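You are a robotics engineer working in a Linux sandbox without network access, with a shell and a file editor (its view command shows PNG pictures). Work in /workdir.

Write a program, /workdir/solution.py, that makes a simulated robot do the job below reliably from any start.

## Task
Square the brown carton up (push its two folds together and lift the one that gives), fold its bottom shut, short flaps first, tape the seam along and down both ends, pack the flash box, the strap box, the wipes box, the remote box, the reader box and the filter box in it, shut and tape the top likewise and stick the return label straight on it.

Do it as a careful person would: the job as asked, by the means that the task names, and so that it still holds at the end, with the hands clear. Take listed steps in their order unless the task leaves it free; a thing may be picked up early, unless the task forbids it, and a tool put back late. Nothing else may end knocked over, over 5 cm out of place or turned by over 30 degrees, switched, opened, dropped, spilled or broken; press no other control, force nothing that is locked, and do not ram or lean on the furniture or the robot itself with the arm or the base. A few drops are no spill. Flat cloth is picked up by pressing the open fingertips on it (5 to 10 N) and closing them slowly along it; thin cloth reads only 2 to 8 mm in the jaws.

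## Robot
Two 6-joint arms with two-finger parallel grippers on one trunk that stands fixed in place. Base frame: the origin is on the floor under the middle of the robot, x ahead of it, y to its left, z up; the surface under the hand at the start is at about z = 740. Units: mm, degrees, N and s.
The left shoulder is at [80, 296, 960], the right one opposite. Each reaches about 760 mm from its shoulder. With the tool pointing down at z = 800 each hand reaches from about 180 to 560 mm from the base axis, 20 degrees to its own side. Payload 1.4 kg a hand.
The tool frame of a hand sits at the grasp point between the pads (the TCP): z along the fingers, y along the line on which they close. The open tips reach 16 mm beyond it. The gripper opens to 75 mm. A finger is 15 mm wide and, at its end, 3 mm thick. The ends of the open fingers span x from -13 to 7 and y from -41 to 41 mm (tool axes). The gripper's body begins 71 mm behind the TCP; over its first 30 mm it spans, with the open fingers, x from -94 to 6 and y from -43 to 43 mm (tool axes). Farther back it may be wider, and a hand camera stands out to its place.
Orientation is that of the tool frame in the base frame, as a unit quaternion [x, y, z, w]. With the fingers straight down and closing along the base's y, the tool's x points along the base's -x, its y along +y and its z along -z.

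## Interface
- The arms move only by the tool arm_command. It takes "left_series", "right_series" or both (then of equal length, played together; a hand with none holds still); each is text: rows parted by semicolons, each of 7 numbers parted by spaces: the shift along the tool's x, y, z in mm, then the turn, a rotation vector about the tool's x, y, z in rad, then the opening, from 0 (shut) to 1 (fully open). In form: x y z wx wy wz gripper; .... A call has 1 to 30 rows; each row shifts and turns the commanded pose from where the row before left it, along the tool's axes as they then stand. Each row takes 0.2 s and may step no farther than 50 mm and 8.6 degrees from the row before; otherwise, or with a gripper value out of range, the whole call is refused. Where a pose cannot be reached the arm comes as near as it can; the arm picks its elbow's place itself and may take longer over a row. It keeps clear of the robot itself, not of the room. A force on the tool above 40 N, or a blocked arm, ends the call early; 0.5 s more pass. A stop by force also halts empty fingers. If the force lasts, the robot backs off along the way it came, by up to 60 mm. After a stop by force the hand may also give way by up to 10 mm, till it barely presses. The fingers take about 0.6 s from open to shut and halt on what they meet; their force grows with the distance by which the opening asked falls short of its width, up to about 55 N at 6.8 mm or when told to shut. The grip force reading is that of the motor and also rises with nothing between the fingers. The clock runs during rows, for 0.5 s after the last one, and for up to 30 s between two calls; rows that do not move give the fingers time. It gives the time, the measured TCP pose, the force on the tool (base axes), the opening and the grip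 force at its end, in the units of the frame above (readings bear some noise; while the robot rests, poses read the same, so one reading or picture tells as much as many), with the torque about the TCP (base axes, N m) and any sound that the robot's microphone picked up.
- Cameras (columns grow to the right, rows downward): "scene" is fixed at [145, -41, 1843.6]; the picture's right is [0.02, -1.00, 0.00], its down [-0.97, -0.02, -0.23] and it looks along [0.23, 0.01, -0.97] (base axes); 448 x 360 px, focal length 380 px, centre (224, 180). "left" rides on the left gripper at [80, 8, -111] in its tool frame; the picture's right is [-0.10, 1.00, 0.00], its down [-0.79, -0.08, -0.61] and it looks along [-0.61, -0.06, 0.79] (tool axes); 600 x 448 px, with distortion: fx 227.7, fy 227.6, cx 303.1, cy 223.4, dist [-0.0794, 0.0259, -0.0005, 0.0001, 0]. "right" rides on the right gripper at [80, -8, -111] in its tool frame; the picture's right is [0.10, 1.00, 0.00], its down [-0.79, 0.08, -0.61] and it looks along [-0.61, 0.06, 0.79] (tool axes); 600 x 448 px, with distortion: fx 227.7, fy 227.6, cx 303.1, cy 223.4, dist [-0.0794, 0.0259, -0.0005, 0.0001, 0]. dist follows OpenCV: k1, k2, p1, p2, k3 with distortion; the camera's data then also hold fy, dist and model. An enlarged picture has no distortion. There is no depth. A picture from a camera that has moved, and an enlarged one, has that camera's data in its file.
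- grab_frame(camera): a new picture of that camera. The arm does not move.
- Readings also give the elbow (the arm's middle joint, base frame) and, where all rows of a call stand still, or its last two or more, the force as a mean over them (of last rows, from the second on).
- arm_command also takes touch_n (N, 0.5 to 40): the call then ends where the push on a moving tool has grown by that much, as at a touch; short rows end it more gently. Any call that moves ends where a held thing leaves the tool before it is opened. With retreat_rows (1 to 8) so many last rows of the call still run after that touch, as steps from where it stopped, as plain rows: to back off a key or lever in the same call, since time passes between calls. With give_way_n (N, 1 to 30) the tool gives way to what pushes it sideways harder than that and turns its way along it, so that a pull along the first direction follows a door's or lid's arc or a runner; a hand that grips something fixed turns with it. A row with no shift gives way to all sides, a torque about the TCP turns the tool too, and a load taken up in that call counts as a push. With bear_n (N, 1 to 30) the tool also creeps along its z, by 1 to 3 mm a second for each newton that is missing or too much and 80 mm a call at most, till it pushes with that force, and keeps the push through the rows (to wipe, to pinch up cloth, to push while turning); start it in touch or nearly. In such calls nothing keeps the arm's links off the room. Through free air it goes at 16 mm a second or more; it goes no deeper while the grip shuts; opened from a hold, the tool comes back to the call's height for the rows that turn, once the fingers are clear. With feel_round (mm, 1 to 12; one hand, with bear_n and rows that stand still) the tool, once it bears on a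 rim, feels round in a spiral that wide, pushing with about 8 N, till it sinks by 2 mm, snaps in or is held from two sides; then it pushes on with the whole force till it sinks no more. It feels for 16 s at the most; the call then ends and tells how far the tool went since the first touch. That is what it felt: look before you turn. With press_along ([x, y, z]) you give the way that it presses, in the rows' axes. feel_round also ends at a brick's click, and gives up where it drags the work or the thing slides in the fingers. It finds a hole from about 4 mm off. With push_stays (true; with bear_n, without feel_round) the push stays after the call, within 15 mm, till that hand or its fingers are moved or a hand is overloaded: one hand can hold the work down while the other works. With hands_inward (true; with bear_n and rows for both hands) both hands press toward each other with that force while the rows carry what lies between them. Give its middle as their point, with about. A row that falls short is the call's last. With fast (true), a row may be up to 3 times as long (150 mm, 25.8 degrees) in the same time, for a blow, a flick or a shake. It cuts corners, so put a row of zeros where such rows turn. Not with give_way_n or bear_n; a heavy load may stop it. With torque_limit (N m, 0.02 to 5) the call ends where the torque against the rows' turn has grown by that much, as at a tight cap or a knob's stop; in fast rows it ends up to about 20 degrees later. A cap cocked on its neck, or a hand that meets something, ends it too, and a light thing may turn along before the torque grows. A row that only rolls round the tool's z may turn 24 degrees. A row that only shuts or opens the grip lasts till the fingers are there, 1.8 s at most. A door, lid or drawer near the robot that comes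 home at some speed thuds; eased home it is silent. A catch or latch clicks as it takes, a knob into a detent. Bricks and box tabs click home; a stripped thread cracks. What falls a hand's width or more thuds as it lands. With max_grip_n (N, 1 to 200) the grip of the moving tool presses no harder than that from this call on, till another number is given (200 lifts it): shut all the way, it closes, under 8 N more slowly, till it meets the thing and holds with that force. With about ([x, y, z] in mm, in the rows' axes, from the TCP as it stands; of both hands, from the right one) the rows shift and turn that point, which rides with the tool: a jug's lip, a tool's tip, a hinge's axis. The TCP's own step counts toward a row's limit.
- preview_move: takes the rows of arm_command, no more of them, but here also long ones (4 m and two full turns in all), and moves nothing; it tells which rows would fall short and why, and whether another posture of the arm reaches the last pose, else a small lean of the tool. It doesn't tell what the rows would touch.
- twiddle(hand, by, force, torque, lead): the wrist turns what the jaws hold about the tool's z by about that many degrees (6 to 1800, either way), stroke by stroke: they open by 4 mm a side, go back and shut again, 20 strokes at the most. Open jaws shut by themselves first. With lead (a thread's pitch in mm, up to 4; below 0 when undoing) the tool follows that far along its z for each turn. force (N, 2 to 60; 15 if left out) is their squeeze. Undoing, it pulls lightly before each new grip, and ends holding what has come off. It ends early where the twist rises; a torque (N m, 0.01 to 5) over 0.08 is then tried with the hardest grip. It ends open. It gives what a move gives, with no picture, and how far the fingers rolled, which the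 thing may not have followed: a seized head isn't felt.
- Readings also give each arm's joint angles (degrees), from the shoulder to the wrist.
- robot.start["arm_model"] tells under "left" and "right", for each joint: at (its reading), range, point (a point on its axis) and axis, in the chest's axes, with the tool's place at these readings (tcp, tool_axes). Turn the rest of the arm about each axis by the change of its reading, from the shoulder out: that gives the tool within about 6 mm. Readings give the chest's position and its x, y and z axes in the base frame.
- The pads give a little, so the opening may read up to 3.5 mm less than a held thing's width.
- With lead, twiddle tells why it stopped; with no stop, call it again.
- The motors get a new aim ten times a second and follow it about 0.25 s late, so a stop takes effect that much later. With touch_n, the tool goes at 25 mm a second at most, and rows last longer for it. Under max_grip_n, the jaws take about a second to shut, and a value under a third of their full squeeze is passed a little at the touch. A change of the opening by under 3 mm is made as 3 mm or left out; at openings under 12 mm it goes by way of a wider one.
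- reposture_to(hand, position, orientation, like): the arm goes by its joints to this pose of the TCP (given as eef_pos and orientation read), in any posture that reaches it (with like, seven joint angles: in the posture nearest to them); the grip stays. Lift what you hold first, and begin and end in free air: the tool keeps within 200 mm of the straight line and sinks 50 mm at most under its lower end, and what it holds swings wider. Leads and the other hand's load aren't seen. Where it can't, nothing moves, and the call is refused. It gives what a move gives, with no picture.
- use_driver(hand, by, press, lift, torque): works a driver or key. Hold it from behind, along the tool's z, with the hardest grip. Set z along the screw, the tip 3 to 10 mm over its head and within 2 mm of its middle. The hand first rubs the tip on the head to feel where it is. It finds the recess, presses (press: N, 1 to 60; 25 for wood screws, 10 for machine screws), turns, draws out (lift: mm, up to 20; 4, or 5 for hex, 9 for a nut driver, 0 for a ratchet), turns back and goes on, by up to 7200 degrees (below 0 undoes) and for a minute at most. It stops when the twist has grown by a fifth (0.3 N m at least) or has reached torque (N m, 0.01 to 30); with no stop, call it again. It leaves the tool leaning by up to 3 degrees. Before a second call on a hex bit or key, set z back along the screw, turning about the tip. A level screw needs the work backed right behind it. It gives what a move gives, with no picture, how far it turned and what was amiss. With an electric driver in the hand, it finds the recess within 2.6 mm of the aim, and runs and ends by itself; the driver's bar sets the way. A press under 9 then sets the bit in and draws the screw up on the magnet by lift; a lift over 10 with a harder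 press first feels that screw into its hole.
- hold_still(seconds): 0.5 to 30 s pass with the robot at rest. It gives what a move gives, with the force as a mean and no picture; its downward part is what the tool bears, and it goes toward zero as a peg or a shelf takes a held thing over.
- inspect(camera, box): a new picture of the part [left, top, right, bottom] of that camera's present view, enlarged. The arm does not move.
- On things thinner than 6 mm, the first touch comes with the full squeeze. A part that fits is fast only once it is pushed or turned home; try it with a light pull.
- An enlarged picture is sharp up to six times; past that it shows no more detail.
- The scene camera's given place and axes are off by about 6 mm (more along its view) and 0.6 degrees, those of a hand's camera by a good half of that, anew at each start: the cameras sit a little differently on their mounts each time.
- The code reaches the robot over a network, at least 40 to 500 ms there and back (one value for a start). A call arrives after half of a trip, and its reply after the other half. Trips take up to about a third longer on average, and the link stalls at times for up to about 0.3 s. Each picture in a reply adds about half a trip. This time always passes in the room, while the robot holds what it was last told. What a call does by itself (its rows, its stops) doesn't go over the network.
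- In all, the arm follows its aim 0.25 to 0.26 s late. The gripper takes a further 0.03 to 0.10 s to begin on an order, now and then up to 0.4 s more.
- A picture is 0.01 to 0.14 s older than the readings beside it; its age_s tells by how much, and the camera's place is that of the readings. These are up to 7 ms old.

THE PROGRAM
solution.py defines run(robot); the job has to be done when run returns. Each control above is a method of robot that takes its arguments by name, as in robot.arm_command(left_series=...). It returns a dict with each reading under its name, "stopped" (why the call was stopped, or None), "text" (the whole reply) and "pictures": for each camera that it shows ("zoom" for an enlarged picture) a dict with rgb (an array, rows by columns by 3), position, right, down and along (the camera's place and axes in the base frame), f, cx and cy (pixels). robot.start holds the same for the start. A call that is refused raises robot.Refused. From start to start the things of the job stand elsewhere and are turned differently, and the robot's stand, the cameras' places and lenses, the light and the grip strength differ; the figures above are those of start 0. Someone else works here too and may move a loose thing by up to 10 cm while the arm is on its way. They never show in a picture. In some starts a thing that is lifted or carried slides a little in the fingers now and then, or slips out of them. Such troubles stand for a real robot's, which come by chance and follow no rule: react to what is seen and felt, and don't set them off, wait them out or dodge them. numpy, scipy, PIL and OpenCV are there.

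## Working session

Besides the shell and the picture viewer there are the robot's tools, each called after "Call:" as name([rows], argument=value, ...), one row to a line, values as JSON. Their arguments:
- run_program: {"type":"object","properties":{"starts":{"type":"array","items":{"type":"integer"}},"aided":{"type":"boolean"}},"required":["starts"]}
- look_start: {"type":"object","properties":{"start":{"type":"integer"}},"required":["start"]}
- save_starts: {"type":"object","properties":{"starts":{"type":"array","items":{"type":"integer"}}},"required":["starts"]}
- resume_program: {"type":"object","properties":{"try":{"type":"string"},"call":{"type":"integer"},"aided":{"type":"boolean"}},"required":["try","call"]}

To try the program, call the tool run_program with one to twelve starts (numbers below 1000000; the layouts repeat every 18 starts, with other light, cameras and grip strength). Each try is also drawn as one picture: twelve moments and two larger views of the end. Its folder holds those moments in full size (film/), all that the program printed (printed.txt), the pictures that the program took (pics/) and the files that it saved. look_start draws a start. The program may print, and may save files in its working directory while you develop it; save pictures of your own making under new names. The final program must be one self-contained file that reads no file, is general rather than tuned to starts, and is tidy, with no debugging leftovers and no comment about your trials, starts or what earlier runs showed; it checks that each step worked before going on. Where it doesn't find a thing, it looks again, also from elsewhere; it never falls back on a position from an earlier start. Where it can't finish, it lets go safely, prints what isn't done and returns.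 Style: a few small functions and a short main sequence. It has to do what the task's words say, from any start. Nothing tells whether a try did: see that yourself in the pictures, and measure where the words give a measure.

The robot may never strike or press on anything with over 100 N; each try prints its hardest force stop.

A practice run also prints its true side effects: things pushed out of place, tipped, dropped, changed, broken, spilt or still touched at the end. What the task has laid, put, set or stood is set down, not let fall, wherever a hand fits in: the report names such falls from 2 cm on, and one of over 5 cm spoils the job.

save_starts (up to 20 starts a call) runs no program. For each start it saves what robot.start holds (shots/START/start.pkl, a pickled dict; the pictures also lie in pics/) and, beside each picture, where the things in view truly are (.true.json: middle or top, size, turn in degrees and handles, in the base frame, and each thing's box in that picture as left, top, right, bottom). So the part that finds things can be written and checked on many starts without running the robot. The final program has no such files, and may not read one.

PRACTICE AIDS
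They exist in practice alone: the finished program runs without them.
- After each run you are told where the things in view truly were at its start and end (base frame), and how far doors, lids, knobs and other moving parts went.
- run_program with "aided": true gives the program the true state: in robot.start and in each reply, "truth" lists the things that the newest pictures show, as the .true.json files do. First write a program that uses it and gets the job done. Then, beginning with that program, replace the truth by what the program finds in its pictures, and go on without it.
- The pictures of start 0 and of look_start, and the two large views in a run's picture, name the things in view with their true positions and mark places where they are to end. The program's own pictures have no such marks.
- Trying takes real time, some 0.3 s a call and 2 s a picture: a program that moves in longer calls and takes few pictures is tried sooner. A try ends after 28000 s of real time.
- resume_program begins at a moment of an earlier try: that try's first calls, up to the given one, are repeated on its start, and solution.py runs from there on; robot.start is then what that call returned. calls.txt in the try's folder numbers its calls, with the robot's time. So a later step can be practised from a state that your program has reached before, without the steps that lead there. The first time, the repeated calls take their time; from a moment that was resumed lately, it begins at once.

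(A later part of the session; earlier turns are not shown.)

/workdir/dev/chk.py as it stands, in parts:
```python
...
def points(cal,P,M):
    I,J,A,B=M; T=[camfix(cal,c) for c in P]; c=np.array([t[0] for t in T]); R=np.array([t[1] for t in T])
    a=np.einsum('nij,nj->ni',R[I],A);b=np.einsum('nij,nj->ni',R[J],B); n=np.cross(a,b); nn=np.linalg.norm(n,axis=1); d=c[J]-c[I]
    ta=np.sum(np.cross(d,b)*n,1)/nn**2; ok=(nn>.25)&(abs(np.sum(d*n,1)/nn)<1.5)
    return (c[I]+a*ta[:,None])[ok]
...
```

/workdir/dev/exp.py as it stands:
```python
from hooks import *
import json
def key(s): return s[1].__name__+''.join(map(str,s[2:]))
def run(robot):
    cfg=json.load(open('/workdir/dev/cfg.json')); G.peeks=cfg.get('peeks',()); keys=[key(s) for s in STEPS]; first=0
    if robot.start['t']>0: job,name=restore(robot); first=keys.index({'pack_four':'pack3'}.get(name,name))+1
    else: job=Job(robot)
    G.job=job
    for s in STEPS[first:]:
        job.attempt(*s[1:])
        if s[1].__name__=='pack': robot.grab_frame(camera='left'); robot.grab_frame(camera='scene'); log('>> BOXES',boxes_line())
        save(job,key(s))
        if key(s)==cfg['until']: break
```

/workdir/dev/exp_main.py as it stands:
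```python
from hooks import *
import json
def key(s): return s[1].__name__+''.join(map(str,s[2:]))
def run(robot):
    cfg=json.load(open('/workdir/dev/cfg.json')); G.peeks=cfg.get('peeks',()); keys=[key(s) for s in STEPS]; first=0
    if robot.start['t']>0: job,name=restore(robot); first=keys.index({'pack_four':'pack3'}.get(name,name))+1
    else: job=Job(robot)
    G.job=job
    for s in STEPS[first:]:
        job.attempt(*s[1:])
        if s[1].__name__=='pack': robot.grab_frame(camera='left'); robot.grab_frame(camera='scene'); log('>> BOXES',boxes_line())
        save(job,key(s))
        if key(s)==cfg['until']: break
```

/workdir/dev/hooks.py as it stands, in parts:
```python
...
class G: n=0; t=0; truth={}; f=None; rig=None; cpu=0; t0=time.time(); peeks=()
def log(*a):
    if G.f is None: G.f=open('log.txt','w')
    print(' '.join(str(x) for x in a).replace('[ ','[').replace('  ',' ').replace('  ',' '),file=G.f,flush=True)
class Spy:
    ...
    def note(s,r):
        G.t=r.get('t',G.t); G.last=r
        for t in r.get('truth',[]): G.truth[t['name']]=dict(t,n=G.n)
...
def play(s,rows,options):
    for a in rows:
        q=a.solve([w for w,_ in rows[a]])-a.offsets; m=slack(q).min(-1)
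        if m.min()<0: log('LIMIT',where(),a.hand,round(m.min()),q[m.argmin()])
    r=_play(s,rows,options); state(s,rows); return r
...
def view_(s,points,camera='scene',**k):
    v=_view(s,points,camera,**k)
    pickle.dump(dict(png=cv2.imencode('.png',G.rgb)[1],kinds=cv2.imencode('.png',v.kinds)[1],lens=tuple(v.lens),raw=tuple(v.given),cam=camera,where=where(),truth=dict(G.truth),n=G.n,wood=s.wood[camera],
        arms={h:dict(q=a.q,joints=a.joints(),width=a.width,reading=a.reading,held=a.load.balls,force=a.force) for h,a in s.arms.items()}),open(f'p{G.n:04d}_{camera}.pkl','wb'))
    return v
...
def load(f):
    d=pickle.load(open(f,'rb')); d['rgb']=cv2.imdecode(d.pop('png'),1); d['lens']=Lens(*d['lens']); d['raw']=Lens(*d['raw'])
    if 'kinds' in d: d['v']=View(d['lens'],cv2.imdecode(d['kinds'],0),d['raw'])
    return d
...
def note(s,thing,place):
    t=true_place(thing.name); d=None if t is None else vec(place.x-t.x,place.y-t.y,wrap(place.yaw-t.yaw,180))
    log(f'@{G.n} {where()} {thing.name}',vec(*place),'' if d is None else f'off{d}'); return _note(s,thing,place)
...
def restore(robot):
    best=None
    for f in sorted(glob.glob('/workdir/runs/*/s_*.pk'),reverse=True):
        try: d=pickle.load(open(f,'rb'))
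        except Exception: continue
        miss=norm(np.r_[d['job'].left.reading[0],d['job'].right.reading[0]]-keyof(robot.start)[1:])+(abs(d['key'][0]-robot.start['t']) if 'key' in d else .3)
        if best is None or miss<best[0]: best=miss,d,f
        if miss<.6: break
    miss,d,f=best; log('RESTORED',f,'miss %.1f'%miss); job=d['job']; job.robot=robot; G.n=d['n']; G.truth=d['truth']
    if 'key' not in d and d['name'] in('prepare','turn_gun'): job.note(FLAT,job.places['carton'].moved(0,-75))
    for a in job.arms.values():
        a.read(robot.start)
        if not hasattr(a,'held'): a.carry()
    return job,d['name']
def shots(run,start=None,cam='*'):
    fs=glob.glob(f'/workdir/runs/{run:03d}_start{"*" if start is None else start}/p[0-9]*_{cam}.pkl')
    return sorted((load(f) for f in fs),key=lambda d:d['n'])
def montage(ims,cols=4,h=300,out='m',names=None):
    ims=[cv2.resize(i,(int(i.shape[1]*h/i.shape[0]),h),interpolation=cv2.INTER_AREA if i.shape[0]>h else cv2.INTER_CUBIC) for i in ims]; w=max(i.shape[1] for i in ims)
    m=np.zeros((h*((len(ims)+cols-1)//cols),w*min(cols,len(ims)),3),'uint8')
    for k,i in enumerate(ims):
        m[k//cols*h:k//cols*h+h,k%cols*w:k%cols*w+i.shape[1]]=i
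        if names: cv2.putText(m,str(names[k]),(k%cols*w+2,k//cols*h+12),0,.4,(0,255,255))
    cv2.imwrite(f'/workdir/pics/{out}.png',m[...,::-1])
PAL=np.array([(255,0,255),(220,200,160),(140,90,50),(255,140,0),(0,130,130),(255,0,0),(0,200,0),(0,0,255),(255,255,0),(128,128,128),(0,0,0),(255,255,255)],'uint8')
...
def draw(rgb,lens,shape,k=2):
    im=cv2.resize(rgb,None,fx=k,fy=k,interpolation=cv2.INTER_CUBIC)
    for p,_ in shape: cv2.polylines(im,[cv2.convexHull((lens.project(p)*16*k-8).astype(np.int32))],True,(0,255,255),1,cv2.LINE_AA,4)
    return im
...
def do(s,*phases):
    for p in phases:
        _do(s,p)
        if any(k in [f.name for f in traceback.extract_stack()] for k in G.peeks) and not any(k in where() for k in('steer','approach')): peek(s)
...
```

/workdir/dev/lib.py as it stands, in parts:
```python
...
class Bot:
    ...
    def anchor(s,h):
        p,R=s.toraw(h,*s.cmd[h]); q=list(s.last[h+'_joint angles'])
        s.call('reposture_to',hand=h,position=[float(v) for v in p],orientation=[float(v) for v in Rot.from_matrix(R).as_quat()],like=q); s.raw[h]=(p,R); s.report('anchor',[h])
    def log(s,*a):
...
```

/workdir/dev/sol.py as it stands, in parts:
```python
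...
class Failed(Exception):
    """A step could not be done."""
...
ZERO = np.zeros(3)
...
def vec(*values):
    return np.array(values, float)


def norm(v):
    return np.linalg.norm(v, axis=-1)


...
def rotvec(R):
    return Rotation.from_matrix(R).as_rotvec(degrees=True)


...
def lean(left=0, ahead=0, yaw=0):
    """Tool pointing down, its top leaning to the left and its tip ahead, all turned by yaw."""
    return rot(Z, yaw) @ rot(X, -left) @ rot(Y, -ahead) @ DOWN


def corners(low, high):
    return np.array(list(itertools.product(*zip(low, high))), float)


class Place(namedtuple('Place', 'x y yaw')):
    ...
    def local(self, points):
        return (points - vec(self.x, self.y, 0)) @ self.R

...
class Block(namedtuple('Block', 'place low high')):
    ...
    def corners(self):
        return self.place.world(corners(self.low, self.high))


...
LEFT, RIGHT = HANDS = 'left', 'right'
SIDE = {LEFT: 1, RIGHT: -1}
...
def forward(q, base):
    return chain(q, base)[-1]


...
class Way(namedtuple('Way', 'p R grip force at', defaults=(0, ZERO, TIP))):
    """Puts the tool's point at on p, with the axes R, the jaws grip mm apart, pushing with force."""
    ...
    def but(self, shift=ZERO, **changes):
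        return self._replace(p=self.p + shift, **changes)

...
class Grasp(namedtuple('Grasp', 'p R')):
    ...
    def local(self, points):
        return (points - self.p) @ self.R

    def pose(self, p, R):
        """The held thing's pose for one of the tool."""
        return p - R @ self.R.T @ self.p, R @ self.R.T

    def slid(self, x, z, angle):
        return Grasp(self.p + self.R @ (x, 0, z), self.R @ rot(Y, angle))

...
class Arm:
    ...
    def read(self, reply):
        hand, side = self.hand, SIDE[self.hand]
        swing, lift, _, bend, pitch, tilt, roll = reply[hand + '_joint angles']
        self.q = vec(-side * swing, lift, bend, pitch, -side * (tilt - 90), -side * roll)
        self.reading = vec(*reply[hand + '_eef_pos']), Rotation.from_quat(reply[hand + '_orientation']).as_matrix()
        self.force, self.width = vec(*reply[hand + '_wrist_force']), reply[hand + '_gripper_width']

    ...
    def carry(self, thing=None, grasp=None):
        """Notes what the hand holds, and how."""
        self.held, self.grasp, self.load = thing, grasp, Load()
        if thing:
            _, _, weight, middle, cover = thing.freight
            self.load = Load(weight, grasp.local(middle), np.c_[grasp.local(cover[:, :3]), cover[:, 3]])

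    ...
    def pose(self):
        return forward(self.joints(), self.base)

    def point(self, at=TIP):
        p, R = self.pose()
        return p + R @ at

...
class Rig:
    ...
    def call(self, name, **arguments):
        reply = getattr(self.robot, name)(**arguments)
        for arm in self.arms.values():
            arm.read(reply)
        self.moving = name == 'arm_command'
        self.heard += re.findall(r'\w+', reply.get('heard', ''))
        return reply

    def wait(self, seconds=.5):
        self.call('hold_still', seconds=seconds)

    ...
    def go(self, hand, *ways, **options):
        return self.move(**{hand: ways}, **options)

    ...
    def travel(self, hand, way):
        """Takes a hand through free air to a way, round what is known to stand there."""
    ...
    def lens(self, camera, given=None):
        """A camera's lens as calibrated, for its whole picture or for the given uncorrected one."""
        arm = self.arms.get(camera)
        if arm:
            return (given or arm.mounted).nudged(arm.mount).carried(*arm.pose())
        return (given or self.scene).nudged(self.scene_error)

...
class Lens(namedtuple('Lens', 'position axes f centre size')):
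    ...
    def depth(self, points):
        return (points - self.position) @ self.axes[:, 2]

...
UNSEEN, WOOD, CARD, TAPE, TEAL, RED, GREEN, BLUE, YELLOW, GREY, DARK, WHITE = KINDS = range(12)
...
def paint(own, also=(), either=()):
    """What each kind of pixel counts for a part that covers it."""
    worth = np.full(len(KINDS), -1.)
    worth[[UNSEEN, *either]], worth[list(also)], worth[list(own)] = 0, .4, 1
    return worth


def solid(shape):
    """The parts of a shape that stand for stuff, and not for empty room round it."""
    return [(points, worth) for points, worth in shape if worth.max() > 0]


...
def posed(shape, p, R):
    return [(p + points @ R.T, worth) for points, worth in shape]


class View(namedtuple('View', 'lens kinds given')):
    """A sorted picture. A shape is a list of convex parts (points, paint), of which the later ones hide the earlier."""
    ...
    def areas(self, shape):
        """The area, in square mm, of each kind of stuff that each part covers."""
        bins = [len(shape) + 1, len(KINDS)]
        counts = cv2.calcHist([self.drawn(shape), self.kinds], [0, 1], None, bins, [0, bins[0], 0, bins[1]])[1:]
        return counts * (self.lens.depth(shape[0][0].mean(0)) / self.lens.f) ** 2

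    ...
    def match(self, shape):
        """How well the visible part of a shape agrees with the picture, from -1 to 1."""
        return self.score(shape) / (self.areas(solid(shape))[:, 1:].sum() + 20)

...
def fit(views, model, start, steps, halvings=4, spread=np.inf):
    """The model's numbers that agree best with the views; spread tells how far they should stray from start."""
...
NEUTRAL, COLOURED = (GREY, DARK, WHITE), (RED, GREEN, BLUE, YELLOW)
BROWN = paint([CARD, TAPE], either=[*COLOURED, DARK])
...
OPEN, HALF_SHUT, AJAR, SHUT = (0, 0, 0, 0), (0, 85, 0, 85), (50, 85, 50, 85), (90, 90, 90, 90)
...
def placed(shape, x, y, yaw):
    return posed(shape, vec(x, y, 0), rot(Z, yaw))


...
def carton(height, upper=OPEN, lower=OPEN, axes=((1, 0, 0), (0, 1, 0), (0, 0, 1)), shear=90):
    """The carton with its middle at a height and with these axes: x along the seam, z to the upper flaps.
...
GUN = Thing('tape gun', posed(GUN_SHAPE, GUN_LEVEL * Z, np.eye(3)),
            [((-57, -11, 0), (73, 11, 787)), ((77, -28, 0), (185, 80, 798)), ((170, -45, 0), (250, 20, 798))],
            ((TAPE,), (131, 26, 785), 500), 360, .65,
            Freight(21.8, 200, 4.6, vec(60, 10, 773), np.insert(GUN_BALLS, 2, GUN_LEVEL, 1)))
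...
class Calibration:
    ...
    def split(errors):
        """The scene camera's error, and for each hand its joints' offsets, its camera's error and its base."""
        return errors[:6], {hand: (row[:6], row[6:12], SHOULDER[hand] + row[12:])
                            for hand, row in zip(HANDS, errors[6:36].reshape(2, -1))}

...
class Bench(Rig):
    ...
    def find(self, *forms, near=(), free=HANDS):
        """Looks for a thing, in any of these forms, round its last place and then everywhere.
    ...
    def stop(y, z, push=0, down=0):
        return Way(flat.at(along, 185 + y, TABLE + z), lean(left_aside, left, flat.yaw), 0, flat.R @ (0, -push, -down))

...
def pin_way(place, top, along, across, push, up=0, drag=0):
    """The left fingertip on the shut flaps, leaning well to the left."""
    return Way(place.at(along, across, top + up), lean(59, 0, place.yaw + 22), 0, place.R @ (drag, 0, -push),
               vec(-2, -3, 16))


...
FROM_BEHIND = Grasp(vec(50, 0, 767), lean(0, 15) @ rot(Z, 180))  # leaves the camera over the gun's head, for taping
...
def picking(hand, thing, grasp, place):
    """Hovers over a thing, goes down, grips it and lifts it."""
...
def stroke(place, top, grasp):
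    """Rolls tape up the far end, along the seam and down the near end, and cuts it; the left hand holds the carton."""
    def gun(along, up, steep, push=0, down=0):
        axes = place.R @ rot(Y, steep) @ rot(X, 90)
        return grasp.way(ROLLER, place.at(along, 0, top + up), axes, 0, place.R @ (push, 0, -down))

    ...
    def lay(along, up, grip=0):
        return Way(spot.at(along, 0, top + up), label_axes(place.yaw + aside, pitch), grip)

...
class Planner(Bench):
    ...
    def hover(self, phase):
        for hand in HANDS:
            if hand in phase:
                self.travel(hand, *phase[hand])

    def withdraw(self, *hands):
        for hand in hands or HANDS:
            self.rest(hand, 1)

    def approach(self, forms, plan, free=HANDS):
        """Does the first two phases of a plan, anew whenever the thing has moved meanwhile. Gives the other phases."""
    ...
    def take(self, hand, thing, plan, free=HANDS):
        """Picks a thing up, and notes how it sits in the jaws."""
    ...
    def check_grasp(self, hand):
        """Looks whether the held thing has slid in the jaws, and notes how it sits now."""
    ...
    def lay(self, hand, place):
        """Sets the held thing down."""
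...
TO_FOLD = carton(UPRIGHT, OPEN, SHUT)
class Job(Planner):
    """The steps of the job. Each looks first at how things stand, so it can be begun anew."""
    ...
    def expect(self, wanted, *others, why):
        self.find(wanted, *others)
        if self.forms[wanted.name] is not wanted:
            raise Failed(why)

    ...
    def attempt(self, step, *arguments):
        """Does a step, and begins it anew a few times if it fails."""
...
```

View /workdir/runs/104_start11/film.png

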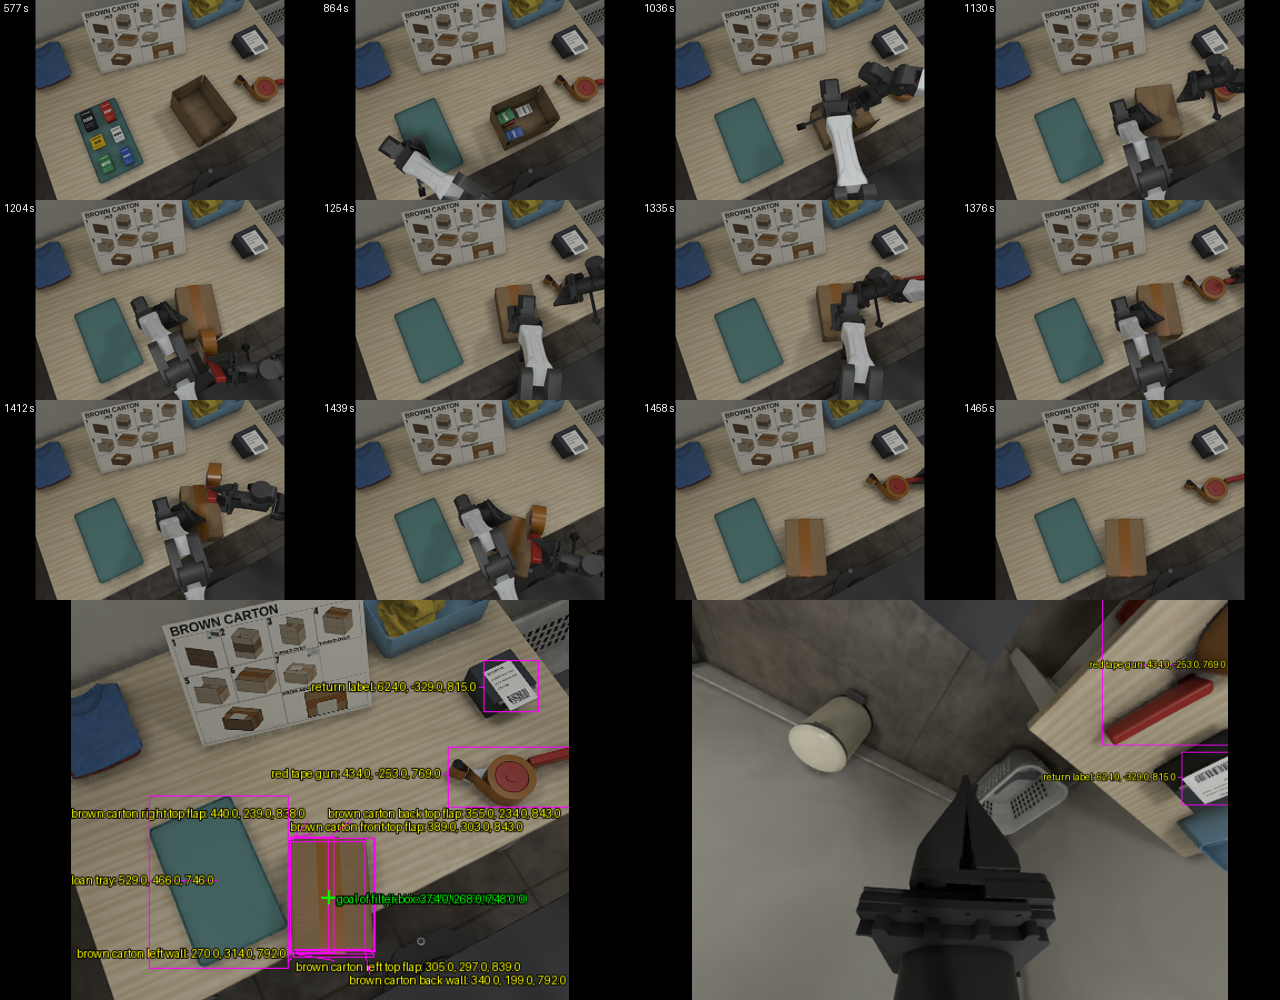

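```bash
cd /workdir/dev; cat > t.py <<'E'
from hooks import *
S={d['n']:d for d in shots(104,11)}
print([(n,S[n]['cam'][0]) for n in S if 675<n<730])
ims=[];names=[]
for n in (495,578,709,710,721,726):
    d=S[n]; ims+=[d['rgb'],PAL[d['v'].kinds]]; names+=[n,n]
montage(ims,4,300,names=names)
E
python3 t.py
```

```text
[(678, 's'), (679, 'l'), (683, 's'), (684, 'r'), (709, 's'), (710, 'r'), (721, 's'), (725, 's'), (726, 'l'), (727, 'r')]
```

View /workdir/pics/m.png

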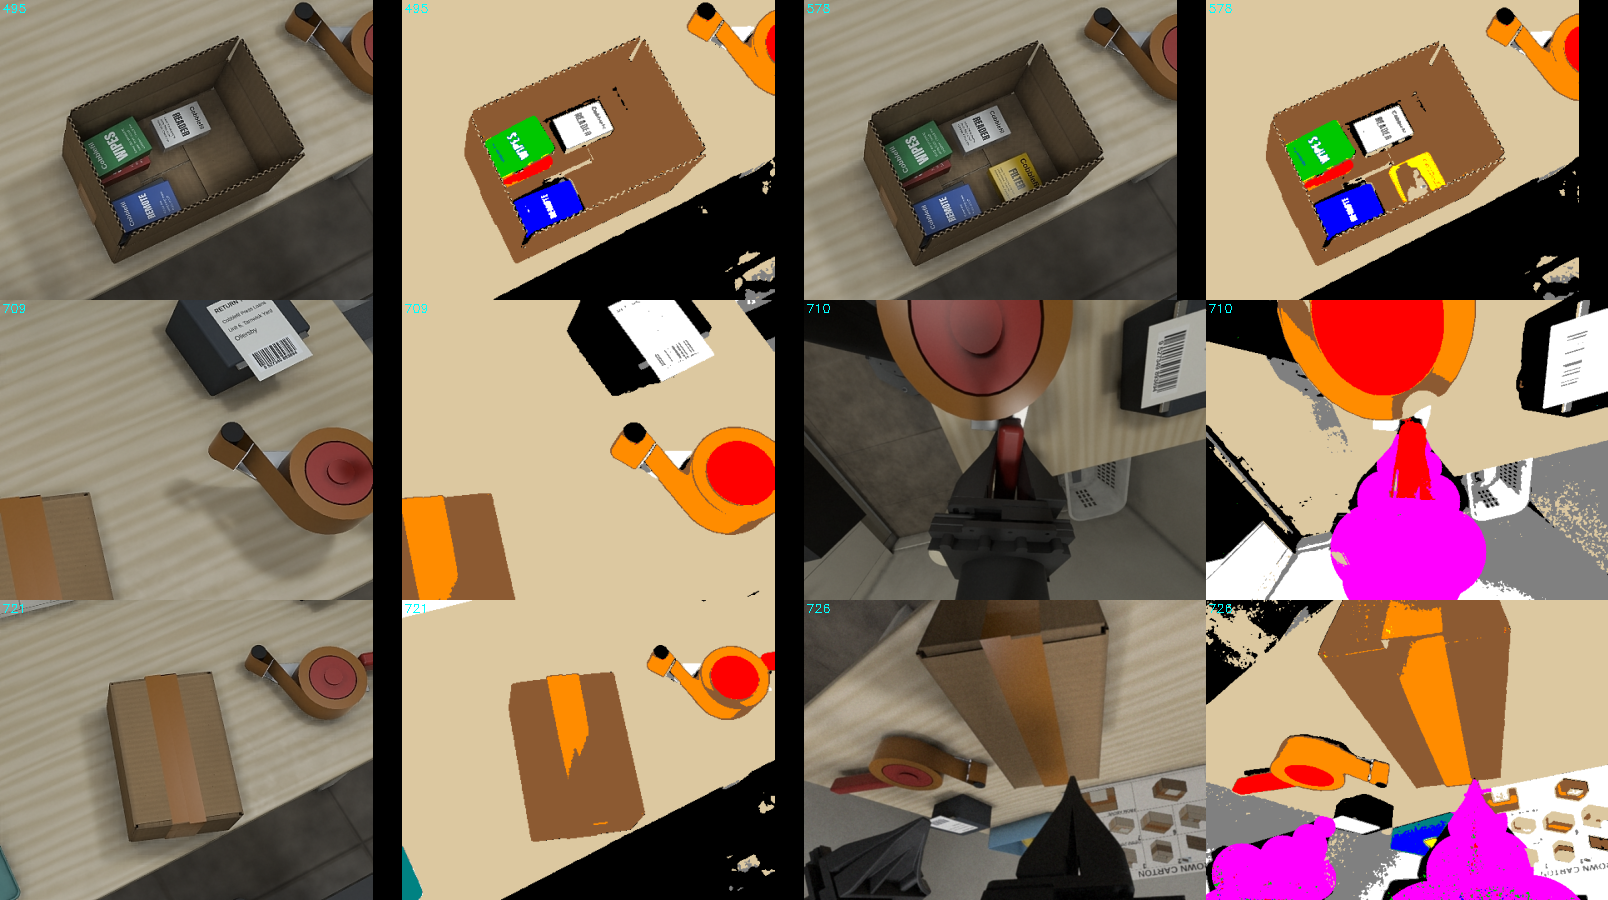

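```bash
cd /workdir/dev; cat > t.py <<'E'
from hooks import *
S={d['n']:d for d in shots(104,11)}
ims=[]
for n,p in((419,(428.4,63,5.8)),(495,(402,76.5,-92)),(578,(402,76.5,-92))):
    d=S[n]; v=d['v']; sh=placed(TO_FOLD.shape,*p); a=v.areas(sh); print(n,v.match(sh),'halo',a[0].round(-1),'hull',a[1].round(-1),'parts',a[2:].sum(0).round(-1))
    ims.append(draw(d['rgb'],d['lens'],sh))
montage(ims,3,420)
E
python3 t.py; grep -n "heard" ../runs/102_start11/log.txt | cut -c1-220
```

```text
419 0.7196229436357364 halo [    0. 20170.  1300.     0.     0.     0.     0.     0.     0.     0.  1120.     0.] hull [0. 0. 0. 0. 0. 0. 0. 0. 0. 0. 0. 0.] parts [    0.   710. 39380.   110.   130.  1570.  3480.  1990.    10.    70.   700.   350.]
495 0.5513963931346155 halo [    0. 21740.   530.     0.     0.     0.     0.     0.     0.     0.   160.     0.] hull [0. 0. 0. 0. 0. 0. 0. 0. 0. 0. 0. 0.] parts [    0.  1430. 34080.    80.   190.   680.  3100.  2840.    40.   470.  1430.  2440.]
578 0.5121711113276638 halo [    0. 21590.   640.     0.     0.     0.     0.     0.     0.     0.   190.     0.] hull [0. 0. 0. 0. 0. 0. 0. 0. 0. 0. 0. 0.] parts [    0.  1720. 32210.   270.   190.   670.  3090.  2860.  1250.   490.  1530.  2440.]
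52:#269 t=443.6 tape_bottom/seal l p[400. 62.6 922.5] e[8.5 3.3 3.5] F[0.2 0.2 12.8] w0.0 q[-11 30 100 32 56 -25] {'heard': 'rip, rip, rip'} 
54:#270 t=450.3 tape_bottom/seal l p[400. 62.6 922.5] e[8.5 3.3 3.5] F[1.4 0.3 11.7] w0.0 q[-11 30 100 32 56 -25] {'heard': 'rip, rip, rip'} 
56:#271 t=453.5 tape_bottom/seal l p[399.7 62.7 922.5] e[8.2 3.4 3.5] F[1.1 -0.5 13. ] w0.0 q[-11 30 100 32 56 -25] {'heard': 'rip, rip'} 
61:#275 t=464.4 tape_bottom/seal l p[433.1 115.3 922.5] e[0.4 3. 3.5] F[-0.3 0.5 13.4] w0.0 q[-4 39 84 54 57 -10] {'heard': 'rip, rip, rip, rip'} 
63:#276 t=471.1 tape_bottom/seal l p[432.9 115.1 922.1] e[0.3 2.9 3.1] F[0.5 0.2 13.9] w0.0 q[-4 39 84 54 57 -10] {'heard': 'rip, rip, rip'} 
65:#277 t=475.7 tape_bottom/seal l p[429.4 114.3 919.7] e[-3.3 2.1 0.7] F[4.4 -1.5 22.9] w0.0 q[-4 39 84 54 57 -10] {'heard': 'rip, rip, rip'} 
68:#279 t=478.4 tape_bottom/seal r p[325.5 99.2 864.2] e[5.4 -1.8 5.2] F[-9.5 2.6 -3.4] w21.8 q[79 1 130 -32 20 -35] {'heard': 'snap'} 
```

View /workdir/pics/m.png

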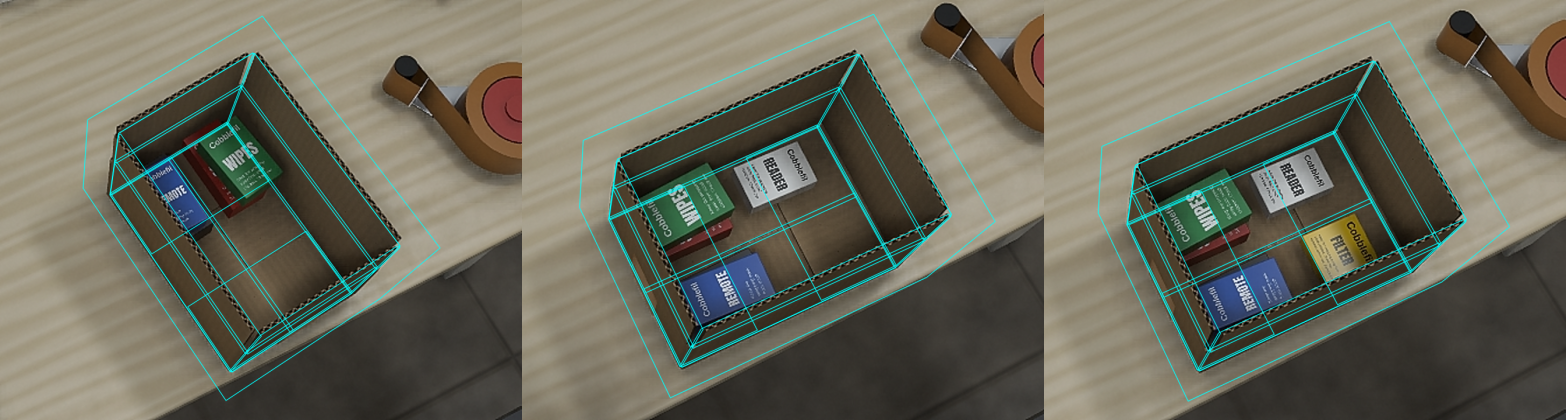

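```bash
cd /workdir; V='travel|^>>' W=190 tools/ll 11 '^#758' 70
```

```text
#758 t=1293.2 tape_top/seal r p[392.2 1.8 897.2] e[-3.7 -5.2 -11.8] F[-1 0.3 -0.3] w0.0 
#760 t=1299.3 tape_top/seal l p[386.8 121.4 851.6] e[0 -0 -0] F[-1.1 0.1 0.2] w0.0 stopped in row 24 (right hand): the arm was blocked; the commanded pos 
#760 t=1299.3 tape_top/seal r p[432.5 64.2 855.7] e[-0 -0 -0] F[0.1 0.8 -0.2] w0.0 stopped in row 24 (right hand): the arm was blocked; the commanded pos 
FAIL do:1367 < seal:1569 < tape_top:1653 a hand was stopped
@765 seal/approach/find carton [441.8 70 -19.8] bbf=90 btf=90 ftf=90 ltf=90 lw=91 rtf=92 front[475 144 792] -20.0
@771 seal/approach/find carton [439.8 71 -20.8] bbf=90 btf=90 ftf=90 ltf=90 lw=91 rtf=92 front[475 144 792] -20.0
#772 t=1319.6 tape_top/seal/approach l p[391.7 112.7 947.6] e[-3.8 -5 -5.4] F[0.7 0.8 -0.5] w0.0 
#772 t=1319.6 tape_top/seal/approach r p[386 -33.8 945.5] e[1.2 -2 -12.5] F[2.1 0.7 -0.2] w0.0 
#773 t=1322.2 tape_top/seal/approach l p[392.7 114.8 898.9] e[-2.8 -2.9 -4.1] F[0.3 0.3 -0.5] w0.0 
#778 t=1327.2 tape_top/seal l p[386.4 117.8 843.3] e[-16.6 2.9 17.3] F[-7.1 3.2 31.3] w0.0 
#780 t=1329.7 tape_top/seal r p[395.7 -1.6 898] e[-2.7 -5.4 -11] F[-1.1 -0.6 -0.5] w0.0 
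#782 t=1335.3 tape_top/seal l p[385.7 114.1 843.9] e[-17.3 -0.8 17.9] F[-5.6 8 31.7] w0.0 
#782 t=1335.3 tape_top/seal r p[434 53 843] e[-14.2 2.3 -1.5] F[-3.9 -0.2 18.9] w0.0 
#784 t=1342.0 tape_top/seal l p[463.8 177.1 931.3] e[-0.4 -0.5 -7.1] F[0.1 0.6 -0.1] w0.0 
#785 t=1343.6 tape_top/seal l p[450.4 146.7 898.3] e[-2.9 -2 -10.7] F[1 0.6 -0.6] w0.0 
#787 t=1348.4 tape_top/seal l p[411.7 89.9 848.2] e[-1.1 -3 3.7] F[-1 2.1 7.5] w0.0 
#787 t=1348.4 tape_top/seal r p[434 53.6 844.6] e[-14.2 2.9 0.1] F[-2.6 1 15.7] w0.0 
#789 t=1351.5 tape_top/seal l p[401.5 72 847.1] e[4 -0 2.1] F[0.9 3 15.7] w0.0 
#791 t=1354.6 tape_top/seal r p[423 7.4 921.5] e[3.1 -2.6 -13] F[0.4 0.7 -0.3] w0.0 
@792 tape_top/seal carton [439.8 71 -20.8] 
?794 take/approach/find tape gun rejected [405.3 -347.1 64.5] ['0.19/0.61']
?795 approach/find/seek tape gun rejected [418.8 -349.2 70.5] ['0.20/0.64']
@798 take/approach/find tape gun [424.2 -351.2 72.5] off[-5.8 -5.2 0.5]
@802 take/approach/find tape gun [424.2 -351.2 72.5] off[-5.8 -5.2 0.5]
#803 t=1369.7 seal/take/approach r p[426.2 -321.3 838.1] e[-10.3 -9 8] F[-0.5 0.7 0.1] w60.2 
#804 t=1373.5 seal/take/approach r p[427.4 -315 756.9] e[-12.6 -13.8 6.8] F[-0.6 -0.3 0.2] w60.2 
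#808 t=1376.2 tape_top/seal/take r p[428.3 -315.2 756.3] e[-11.7 -14.1 6.3] F[-0.1 0.5 0.8] w21.8 
#810 t=1378.7 tape_top/seal/take r p[426.1 -321.3 841.4] e[-10.5 -9.1 1.4] F[1.4 -1.1 -4] w21.8 
@814 tape_top/seal/find carton [438.8 71 -20.8] btf=90 ftf=90 ltf=90 lw=91 rtf=92 front[475 143 792] -20.0
GRASP@819 tape gun [0 0 0] [0 0 0] true-was [2.3 2.5 -3.2] true-now [2.3 2.5 -3.2] tilt 87 age 0
#820 t=1392.1 tape_top/seal r p[574.1 11.9 887.9] e[-5 -5.9 -12.1] F[-1.1 0.1 -3.7] w21.8 
#822 t=1394.4 tape_top/seal r p[562.7 8.7 777.8] e[-7 -12.7 -15.2] F[-2 -0.1 -4.5] w21.8 
#824 t=1401.2 tape_top/seal l p[401.6 70.8 847.8] e[5.1 -1.3 2.8] F[1.5 2.5 14.9] w0.0 
#824 t=1401.2 tape_top/seal r p[552.1 22.4 849.6] e[4 -7.2 -12] F[1.4 0.6 -3.2] w21.8 
#825 t=1407.8 tape_top/seal l p[398.2 69.8 847.3] e[1.8 -2.3 2.3] F[1.2 2.8 15.8] w0.0 {'heard': 'rip, snap'} 
#825 t=1407.8 tape_top/seal r p[526.7 -32.9 811.4] e[35.1 -83.8 -45.1] F[6.7 -2.2 -2.5] w21.8 
#826 t=1411.4 tape_top/seal l p[393 69.3 847.8] e[-3.5 -2.8 2.8] F[-0.8 2.4 15.7] w0.0 
#826 t=1411.4 tape_top/seal r p[511.3 -40.9 824.4] e[44.4 -101.3 -32.1] F[9.4 -5 -2.4] w21.8 
#828 t=1415.6 tape_top/seal l p[432 118.5 846.8] e[-5.9 -6.3 1.8] F[-3 0.3 16.9] w0.0 
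#830 t=1422.4 tape_top/seal l p[432.8 119.7 847.4] e[-5 -5.1 2.4] F[-0.5 -0.3 14.6] w0.0 
#830 t=1422.4 tape_top/seal r p[412.7 7 819.9] e[24 -83 -36.6] F[6 -2.2 -0.8] w21.8 
#831 t=1429.1 tape_top/seal l p[427.5 119.7 847.5] e[-10.4 -5.1 2.5] F[-2 0.1 15.4] w0.0 
#831 t=1429.1 tape_top/seal r p[328.8 125.5 859.2] e[7.8 9.9 9.6] F[-0.2 -0.1 -1] w21.8 
#832 t=1434.1 tape_top/seal l p[423.7 119.4 844.7] e[-14.2 -5.4 -0.3] F[2 -1.8 23.9] w0.0 {'heard': 'rip, snap'} 
#832 t=1434.1 tape_top/seal r p[388.3 24 833.2] e[63.1 -90.1 48.2] F[1.5 -0.7 0.4] w21.8 
#834 t=1436.8 tape_top/seal r p[403 20.1 814.8] e[77.8 -93.9 29.8] F[0.9 -1.9 -2.8] w21.8 
#836 t=1438.3 tape_top/seal l p[427 118.7 847.4] e[-10.8 -6.1 2.4] F[0.2 1.4 15.1] w0.0 
#836 t=1438.3 tape_top/seal r p[387.4 39.2 823.7] e[79.5 -81.4 33.7] F[6.5 -6.8 1.6] w22.0 
#838 t=1441.6 tape_top/seal l p[450.9 180.8 894.5] e[-8.2 -0.1 -20.5] F[-2.1 0.3 -2.3] w0.0 
#838 t=1441.6 tape_top/seal r p[303.2 124.1 880.1] e[4.6 -0.1 -14.9] F[0.3 0.2 -2.4] w21.8 
GRASP@845 tape gun [-1 -0 8] [0 34.5 0] true-was [5.9 6.5 -0.7] true-now [9.3 17.1 24.7] tilt 4 age 0
#846 t=1457.5 tape_top/seal/lay r p[430.7 -315.9 777.6] e[-7.2 -8.1 21.9] F[-0.8 2.5 1.3] w22.0 
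#848 t=1458.4 tape_top/seal/lay r p[427.3 -322.6 757.3] e[-10.6 -14.8 4.6] F[0.2 1.4 1.2] w21.4 
#850 t=1459.9 tape_top/seal/lay r p[427.6 -322.3 758.2] e[-10.3 -14.5 5.6] F[-0.9 -1 3.1] w59.8 
#852 t=1462.2 tape_top/seal/lay r p[415.7 -347.6 835.3] e[-12.5 -8.9 2.6] F[-0.1 1 0] w59.8 
@853 tape_top/seal/lay tape gun [424.2 -351.2 72.5] off[-8.8 -3.2 -6.5]
FAIL seal:1584 < tape_top:1653 the tape has not gone on in one strip
EXC seal:1584 < tape_top:1653 < attempt:1659 sol.Failed: the tape has not gone on in one strip
```

```bash
cd /workdir/dev; cat > exp.py <<'E'
from hooks import *
def run(robot):
    job,name=restore(robot); G.job=job
    job.withdraw()
    for hand,arm in job.arms.items():
        job.travel(hand,Way(vec(380,SIDE[hand]*330,1000),lean(0,20),30))
        log('sent',arm.sent[0],'reading',arm.reading[0],rotvec(arm.sent[1].T@arm.reading[1]))
        r=robot.preview_move(**{hand+'_series':'0 0 0 0 0 0 .4'}); log(r['text'][:600])
        r=robot.preview_move(**{hand+'_series':'0 0 900 0 0 0 .4'}); log(r['text'][:900])
        p,R=arm.sent
        for d in (ZERO,vec(8,-8,10),ZERO):
            r=job.call('reposture_to',hand=hand,position=list(p+d),orientation=list(Rotation.from_matrix(R).as_quat()),like=G.last[hand+'_joint angles'] if hand+'_joint angles' in G.last else job.call('hold_still',seconds=.5)[hand+'_joint angles'])
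            log('t',G.t,'asked',p+d,'reading',arm.reading[0],rotvec(R.T@arm.reading[1]),arm.width,r['text'][:200].replace('\n',' '))
        job.go(hand,arm.aim.but(20*Z)); job.go(hand,arm.aim.but(-20*Z))
        log('sent',arm.sent[0],'reading',arm.reading[0],rotvec(arm.sent[1].T@arm.reading[1]))
E
grep -n "blocked" ../runs/104_start11/calls.txt | cut -c1-50,200-700 | head -3; grep -rh "blocked" ../runs/*/printed.txt | head -2 | cut -c1-500
```

```text
(no output)
```

Call:
resume_program(try="103_start11", call=418, aided=true)

```text
start 11: the program ran to its end; ended at 720 s after 18 calls; force stops 0; side effects: none; picture: runs/105_start11/film.png
truly, at the start (base frame, mm): brown carton middle [514.0, 215.0, 742.0], turned -68.0 degrees; flash box middle [635.0, 508.0, 764.0], turned -91.0 degrees; brown carton inside top [473.0, 198.0, 818.0], turned -68.0 degrees; strap box middle [634.0, 418.0, 760.0], turned -91.0 degrees; wipes box middle [430.0, 511.0, 758.0], turned -91.0 degrees; remote box middle [421.0, 422.0, 757.0], turned -91.0 degrees; reader box middle [524.0, 420.0, 755.0], turned -91.0 degrees; filter box middle [530.0, 510.0, 754.0], turned -91.0 degrees; return label middle [624.0, -329.0, 815.0], turned -89.0 degrees; brown carton back bottom flap middle [489.0, 42.0, 751.0], turned to 0.0 degrees (shut 90.0, open 0.0); brown carton front bottom flap middle [432.0, 181.0, 742.0], turned to 0.0 degrees (shut 90.0, open 0.0); brown carton right bottom flap middle [506.0, 11.0, 744.0], turned to -0.0 degrees (shut 90.0, open 0.0); brown carton left bottom flap middle [422.0, 215.0, 748.0], turned to 0.0 degrees (shut 90.0, open 0.0); red tape gun middle [514.0, -129.0, 769.0], turned 7.0 degrees; brown carton back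 wall middle [571.0, 76.0, 751.0], turned to 178.0 degrees (shut 90.0, open 0.0); brown carton left wall middle [501.0, 247.0, 748.0], turned to 2.0 degrees (shut 90.0, open 0.0)
truly, at the end (base frame, mm): brown carton middle [442.0, -12.0, 792.0], turned -174.0 degrees; flash box middle [491.0, 109.0, 767.0], turned -83.0 degrees; brown carton inside top [434.0, 64.0, 748.0], turned -174.0 degrees; strap box middle [502.0, 37.0, 763.0], turned -84.0 degrees; wipes box middle [495.0, 28.0, 793.0], turned -80.0 degrees; remote box middle [488.0, 111.0, 800.0], turned -87.0 degrees; reader box middle [524.0, 420.0, 755.0], turned -91.0 degrees; filter box middle [530.0, 510.0, 754.0], turned -91.0 degrees; return label middle [624.0, -329.0, 815.0], turned -89.0 degrees; brown carton back top flap middle [429.0, 142.0, 881.0], turned to -0.8 degrees (shut 90.0, open 0.0); red tape gun middle [412.0, -295.0, 769.0], turned 69.0 degrees; brown carton back wall middle [429.0, 141.0, 792.0], turned to 88.9 degrees (shut 90.0, open 0.0); brown carton right top flap middle [325.0, 53.0, 877.0], turned to 1.3 degrees (shut 90.0, open 0.0); brown carton left top flap middle [547.0, 77.0, 877.0], turned to -0.1 degrees (shut 90.0, open 0.0); loan tray middle [529.0, 466.0, 746.0], turned -91.0 degrees; brown carton front top flap middle [442.0, -12.0, 881.0], turned to -0.9 degrees (shut 90.0, open 0.0)
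truly, parts that move: brown carton back bottom flap turns from 90 (shut) to 0 (open) degrees: 0 at the start, 0 to 90.1 on the way, 90.1 at the end; brown carton front bottom flap turns from 90 (shut) to 0 (open) degrees: 0 at the start, 0 to 0 on the way, 0 at the end; brown carton right bottom flap turns from 90 (shut) to 0 (open) degrees: -0 at the start, -0 to -0 on the way, -0 at the end; brown carton left bottom flap turns from 90 (shut) to 0 (open) degrees: 0 at the start, 0 to 0 on the way, 0 at the end; brown carton back wall turns from 90 (shut) to 0 (open) degrees: 178 at the start, 88.9 to 178 on the way, 88.9 at the end; brown carton left wall turns from 90 (shut) to 0 (open) degrees: 2 at the start, 2 to 2 on the way, 2 at the end; brown carton back top flap turns from 90 (shut) to 0 (open) degrees: -0.8 at the start, -0.8 to -0.8 on the way, -0.8 at the end; brown carton right top flap turns from 90 (shut) to 0 (open) degrees: 1.3 at the start, 1.3 to 1.3 on the way, 1.3 at the end
```

```bash
cd /workdir; V=xxx W=700 tools/ll 11 . 60
```

```text
RESTORED /workdir/runs/103_start11/s_pack_four.pk miss 0.3
#419 t=705.9 travel l p[376.7 333.6 1001.8] e[-3.3 3.6 1.8] F[-0.8 -0.1 0] w30.0 
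sent [376.5 328.3 1006.3] reading [372.7 332 1008.1] [0.4 0.2 0.1]
every row is in reach
left hand would fall short: row 1 (row 1: joint 2 at its end (1 is at the shoulder); short by 306.0 mm and 0.0 degrees; no clear posture reaches the last pose from here)
t 708.0 asked [376.5 328.3 1006.3] reading [374.3 328.5 1007.4] [0.2 0.2 0.2] 30.0 t: 708.0 left_eef_pos: [374.3, 328.5, 1007.4] left_orientation: [0.004, 0.992, 0.005, 0.128] left_wrist_force: [0.5, 0.5, 0.9] left_wrist_torque: [-0.02, 0.03, 0.0] left_gripper_width: 30.0 left_grip_
t 708.8 asked [384.5 320.3 1016.3] reading [384.4 320 1016] [0.3 -0.1 0.2] 30.0 t: 708.8 left_eef_pos: [384.4, 320.0, 1016.0] left_orientation: [0.004, 0.991, 0.004, 0.131] left_wrist_force: [-1.4, -0.1, -1.3] left_wrist_torque: [0.01, -0.05, -0.06] left_gripper_width: 30.0 left_
t 709.6 asked [376.5 328.3 1006.3] reading [376.9 326.8 1004.8] [0 0.5 0.1] 30.0 t: 709.6 left_eef_pos: [376.9, 326.8, 1004.8] left_orientation: [0.003, 0.992, 0.006, 0.126] left_wrist_force: [1.8, 0.4, 0.5] left_wrist_torque: [0.0, -0.01, -0.03] left_gripper_width: 30.0 left_grip
#426 t=710.6 l p[380.9 329.4 1020.4] e[0.9 -0.6 0.4] F[0.2 -0.6 -0.4] w30.0 
#427 t=711.6 l p[380.4 329.3 999.8] e[0.4 -0.7 -0.2] F[0.3 -0.6 0.3] w30.0 
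sent [376.5 328.3 1006.3] reading [377.1 327.5 1006.5] [-0.1 0.3 0.1]
#428 t=714.8 travel r p[379.1 -330.7 997.2] e[-0.9 -0.7 -2.8] F[1 -0.8 0.9] w30.0 
sent [378 -327.3 1015.9] reading [377.3 -327.9 1013] [-0.2 0.3 0.2]
every row is in reach
right hand would fall short: row 1 (row 1: joint 2 at its end (1 is at the shoulder); short by 340.0 mm and 0.0 degrees; no clear posture reaches the last pose from here)
t 716.8 asked [378 -327.3 1015.9] reading [377.4 -327.8 1014.1] [-0.2 0.2 -0.1] 30.0 t: 716.8 left_eef_pos: [377.0, 327.6, 1006.5] left_orientation: [0.003, 0.992, 0.007, 0.127] left_wrist_force: [0.4, -0.1, 0.5] left_wrist_torque: [-0.01, 0.0, -0.01] left_gripper_width: 30.0 left_gri
t 717.7 asked [386 -335.3 1025.9] reading [385.9 -335.1 1025.8] [0.1 -0.3 -0] 30.0 t: 717.7 left_eef_pos: [377.0, 327.6, 1006.5] left_orientation: [0.003, 0.992, 0.007, 0.126] left_wrist_force: [-0.1, 0.3, 0.3] left_wrist_torque: [-0.04, 0.02, -0.01] left_gripper_width: 30.0 left_gr
t 718.5 asked [378 -327.3 1015.9] reading [378.5 -327.6 1015] [-0.1 0.4 -0.1] 30.0 t: 718.5 left_eef_pos: [377.0, 327.6, 1006.5] left_orientation: [0.003, 0.992, 0.007, 0.127] left_wrist_force: [0.4, 0.1, 1.5] left_wrist_torque: [0.0, 0.0, 0.01] left_gripper_width: 30.0 left_grip_fo
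#435 t=719.5 r p[379.3 -331.1 1017.9] e[-0.7 -1.1 -2.1] F[-1.8 -0.1 -0.4] w30.0 
#436 t=720.5 r p[378.5 -330.1 999.3] e[-1.5 -0.1 -0.7] F[-0.7 0.1 0.2] w30.0 
sent [378 -327.3 1015.9] reading [376.5 -327.2 1015.5] [-0.2 0.3 -0.1]
```

```bash
cd /workdir; cp dev/exp_main.py dev/exp.py; tools/ed <<'E'
sub(("class View(namedtuple('View', 'lens kinds given')):","class View(namedtuple('View', 'lens kinds given scale')):"),
("        return counts * (self.lens.depth(shape[0][0].mean(0)) / self.lens.f) ** 2\n","        return counts * self.scale ** 2\n"),
("        return View(lens, kinds, given)\n","        return View(lens, kinds, given, norm(points.mean(0) - lens.position) / lens.f)\n"),
("""    shape = posed([(points, BROWN) for points in parts], height * Z, vec(*axes).T)
""","""    contents = [(corners((-100, -65, -45), (100, 65, 15)), CONTENTS)] * (lower == SHUT)
    shape = posed([(points, BROWN) for points in parts] + contents, height * Z, vec(*axes).T)
"""),
("GUN_LEVEL = 769\n","CONTENTS = paint([CARD, TAPE, *COLOURED], NEUTRAL)\nGUN_LEVEL = 769\n"),
("""        swing, lift, _, bend, pitch, tilt, roll = reply[hand + '_joint angles']
""","""        swing, lift, _, bend, pitch, tilt, roll = self.angles = reply[hand + '_joint angles']
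"""),
("""        \"\"\"Takes the measured pose as the commanded one, as the robot does after a stop.\"\"\"
        self.sent, self.aim = self.reading, Way(*self.pose(), self.aim.grip, ZERO, ZERO)
""","""        \"\"\"Takes the measured pose as the commanded one, which it roughly is after a stop.\"\"\"
        self.sent, self.aim, self.unsure = self.reading, Way(*self.pose(), self.aim.grip, ZERO, ZERO), True
"""),
("""            stopped = self.play(dict(zip(paths, zip(*rows))), options)
""","""            stopped = self.play(dict(zip(paths, zip(*rows))), options)
            if not stopped and any(norm(arm.point(arm.aim.at) - arm.aim.p) > 45 for arm in paths):
                stopped = 'held back'
"""),
("""            raise Failed(f'the {hand} arm was stopped on its way')
""","""            raise Failed(f'the {hand} arm was stopped on its way')
        if arm.unsure:
            self.call('reposture_to', hand=hand, position=arm.sent[0].tolist(), like=list(arm.angles),
                      orientation=Rotation.from_matrix(arm.sent[1]).as_quat().tolist())
            arm.unsure = False
"""),
("        self.moving = name == 'arm_command'\n","        self.moving = name != 'hold_still'\n"),
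("gun(140, -52, 82)","gun(140, -41, 82)"),("gun(127, -52, 82), gun(121.5, -52, 82, -9)","gun(127, -41, 82), gun(121.5, -41, 82, -9)"),
("gun(-121.5, -60, 38, 9)","gun(-121.5, -50, 38, 9)"),("gun(-121.5, -60, 52, 9)","gun(-121.5, -50, 52, 9)"),("gun(-140, -55, 52)","gun(-140, -45, 52)"),
("def bottom_long_flaps(place):",'''def holding(place, hinge):
    """The left hand comes down on flaps that are shut already."""
    return tuple(dict(step=8, left=[pin_way(place, hinge + 2, -40, -14, *stop)]) for stop in ((0, 90), (0, 20), (12, 0)))


def bottom_long_flaps(place):'''),
)
fn('seal','''
    def seal(self, height, lower, plan):
        """Folds the long flaps shut and tapes the seam."""
        forms = shut, ajar, _ = [carton(height, upper, lower) for upper in (SHUT, AJAR, HALF_SHUT)]
        self.find(*forms)
        stuck = self.forms['carton'] is shut
        self.do(*self.approach(forms, (lambda place: holding(place, height + 50.5)) if stuck else plan))
        if self.left.point(self.left.aim.at)[2] > height + 66:
            raise Failed('the long flaps do not shut')
        self.note(shut, self.places['carton'])
        self.take(RIGHT, GUN, lambda place: picking(RIGHT, GUN, FROM_BEHIND, place), [RIGHT])
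        place = self.find(shut, near=[LEFT], free=())
        self.hover(stroke(place, height + 52.5, self.right.grasp)[0])
        self.check_grasp(RIGHT)
        self.heard = ''
        self.do(*stroke(place, height + 52.5, self.right.grasp))
        strips = [strip.count('rip') for strip in self.heard.split('snap')]
        self.attempt(Job.lay_gun)
        if max(strips[:-1], default=0) < 15:
            raise Failed('the tape has not gone on in one strip')
        self.expect(shut, ajar, why='the tape does not hold')

    def lay_gun(self):
        self.withdraw(LEFT)
        if self.right.held:
            self.lay(RIGHT, self.places[GUN.name])
        self.withdraw(RIGHT)
''')
sub(("self.robot, self.heard, self.moving = robot, [], False","self.robot, self.heard, self.moving = robot, '', False"),
("        self.heard += re.findall(r'\\w+', reply.get('heard', ''))\n","        self.heard += reply.get('heard', '')\n"))
E
python3 - <<'E'
import re
s=open('/workdir/dev/hooks.py').read()
s=s.replace("raw=tuple(v.given),cam=camera","raw=tuple(v.given),scale=v.scale,cam=camera").replace("cv2.imdecode(d['kinds'],0),d['raw'])","cv2.imdecode(d['kinds'],0),d['raw'],d.get('scale',(1100 if d['cam']=='scene' else 250)/d['lens'].f))")
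s=s.replace("        if not hasattr(a,'held'): a.carry()\n","        if not hasattr(a,'held'): a.carry()\n        if not hasattr(a,'unsure'): a.unsure=True\n    job.heard=''\n")
open('/workdir/dev/hooks.py','w').write(s)
E
cd dev; cat > t.py <<'E'
from hooks import *
S={d['n']:d for d in shots(104,11)}
for n,p in((419,(428.4,63,5.8)),(495,(402,76.5,-92)),(578,(402,76.5,-92))):
    d=S[n]; v=d['v']; sh=placed(TO_FOLD.shape,*p); print(n,v.match(sh))
for a,b in((683,684),(709,710),(844,845)):
    views=[S[a]['v'],S[b]['v']]; pose=forward(S[b]['arms']['right']['joints'],pickle.load(open('../runs/104_start11/s_turn_top.pk','rb'))['job'].right.base)
    for g in (FROM_BEHIND,FROM_BEHIND.slid(6,-4,8),FROM_BEHIND.slid(-8,3,-10)):
        model=lambda *s: posed(solid(GUN.shape),*g.slid(*s).pose(*pose))
        x=fit(views,model,ZERO,(4,4,3),3,3); h=g.slid(*x); print(b,x,FROM_BEHIND.local(h.p),rotvec(FROM_BEHIND.R.T@h.R),[round(v.match(model(*x)),2) for v in views])
E
python3 t.py
```

```text
419 0.9159540120988755
495 0.8568821703594771
578 0.8399347331283319Traceback (most recent call last):
  File "/workdir/dev/t.py", line 6, in <module>
    views=[S[a]['v'],S[b]['v']]; pose=forward(S[b]['arms']['right']['joints'],pickle.load(open('../runs/104_start11/s_turn_top.pk','rb'))['job'].right.base)
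                                                                              ~~~~~~~~~~~^^^^^^^^^^^^^^^^^^^^^^^^^^^^^^^^^^^^^^^^^^^^^^^^
TypeError: View.__new__() missing 1 required positional argument: 'scale'
```

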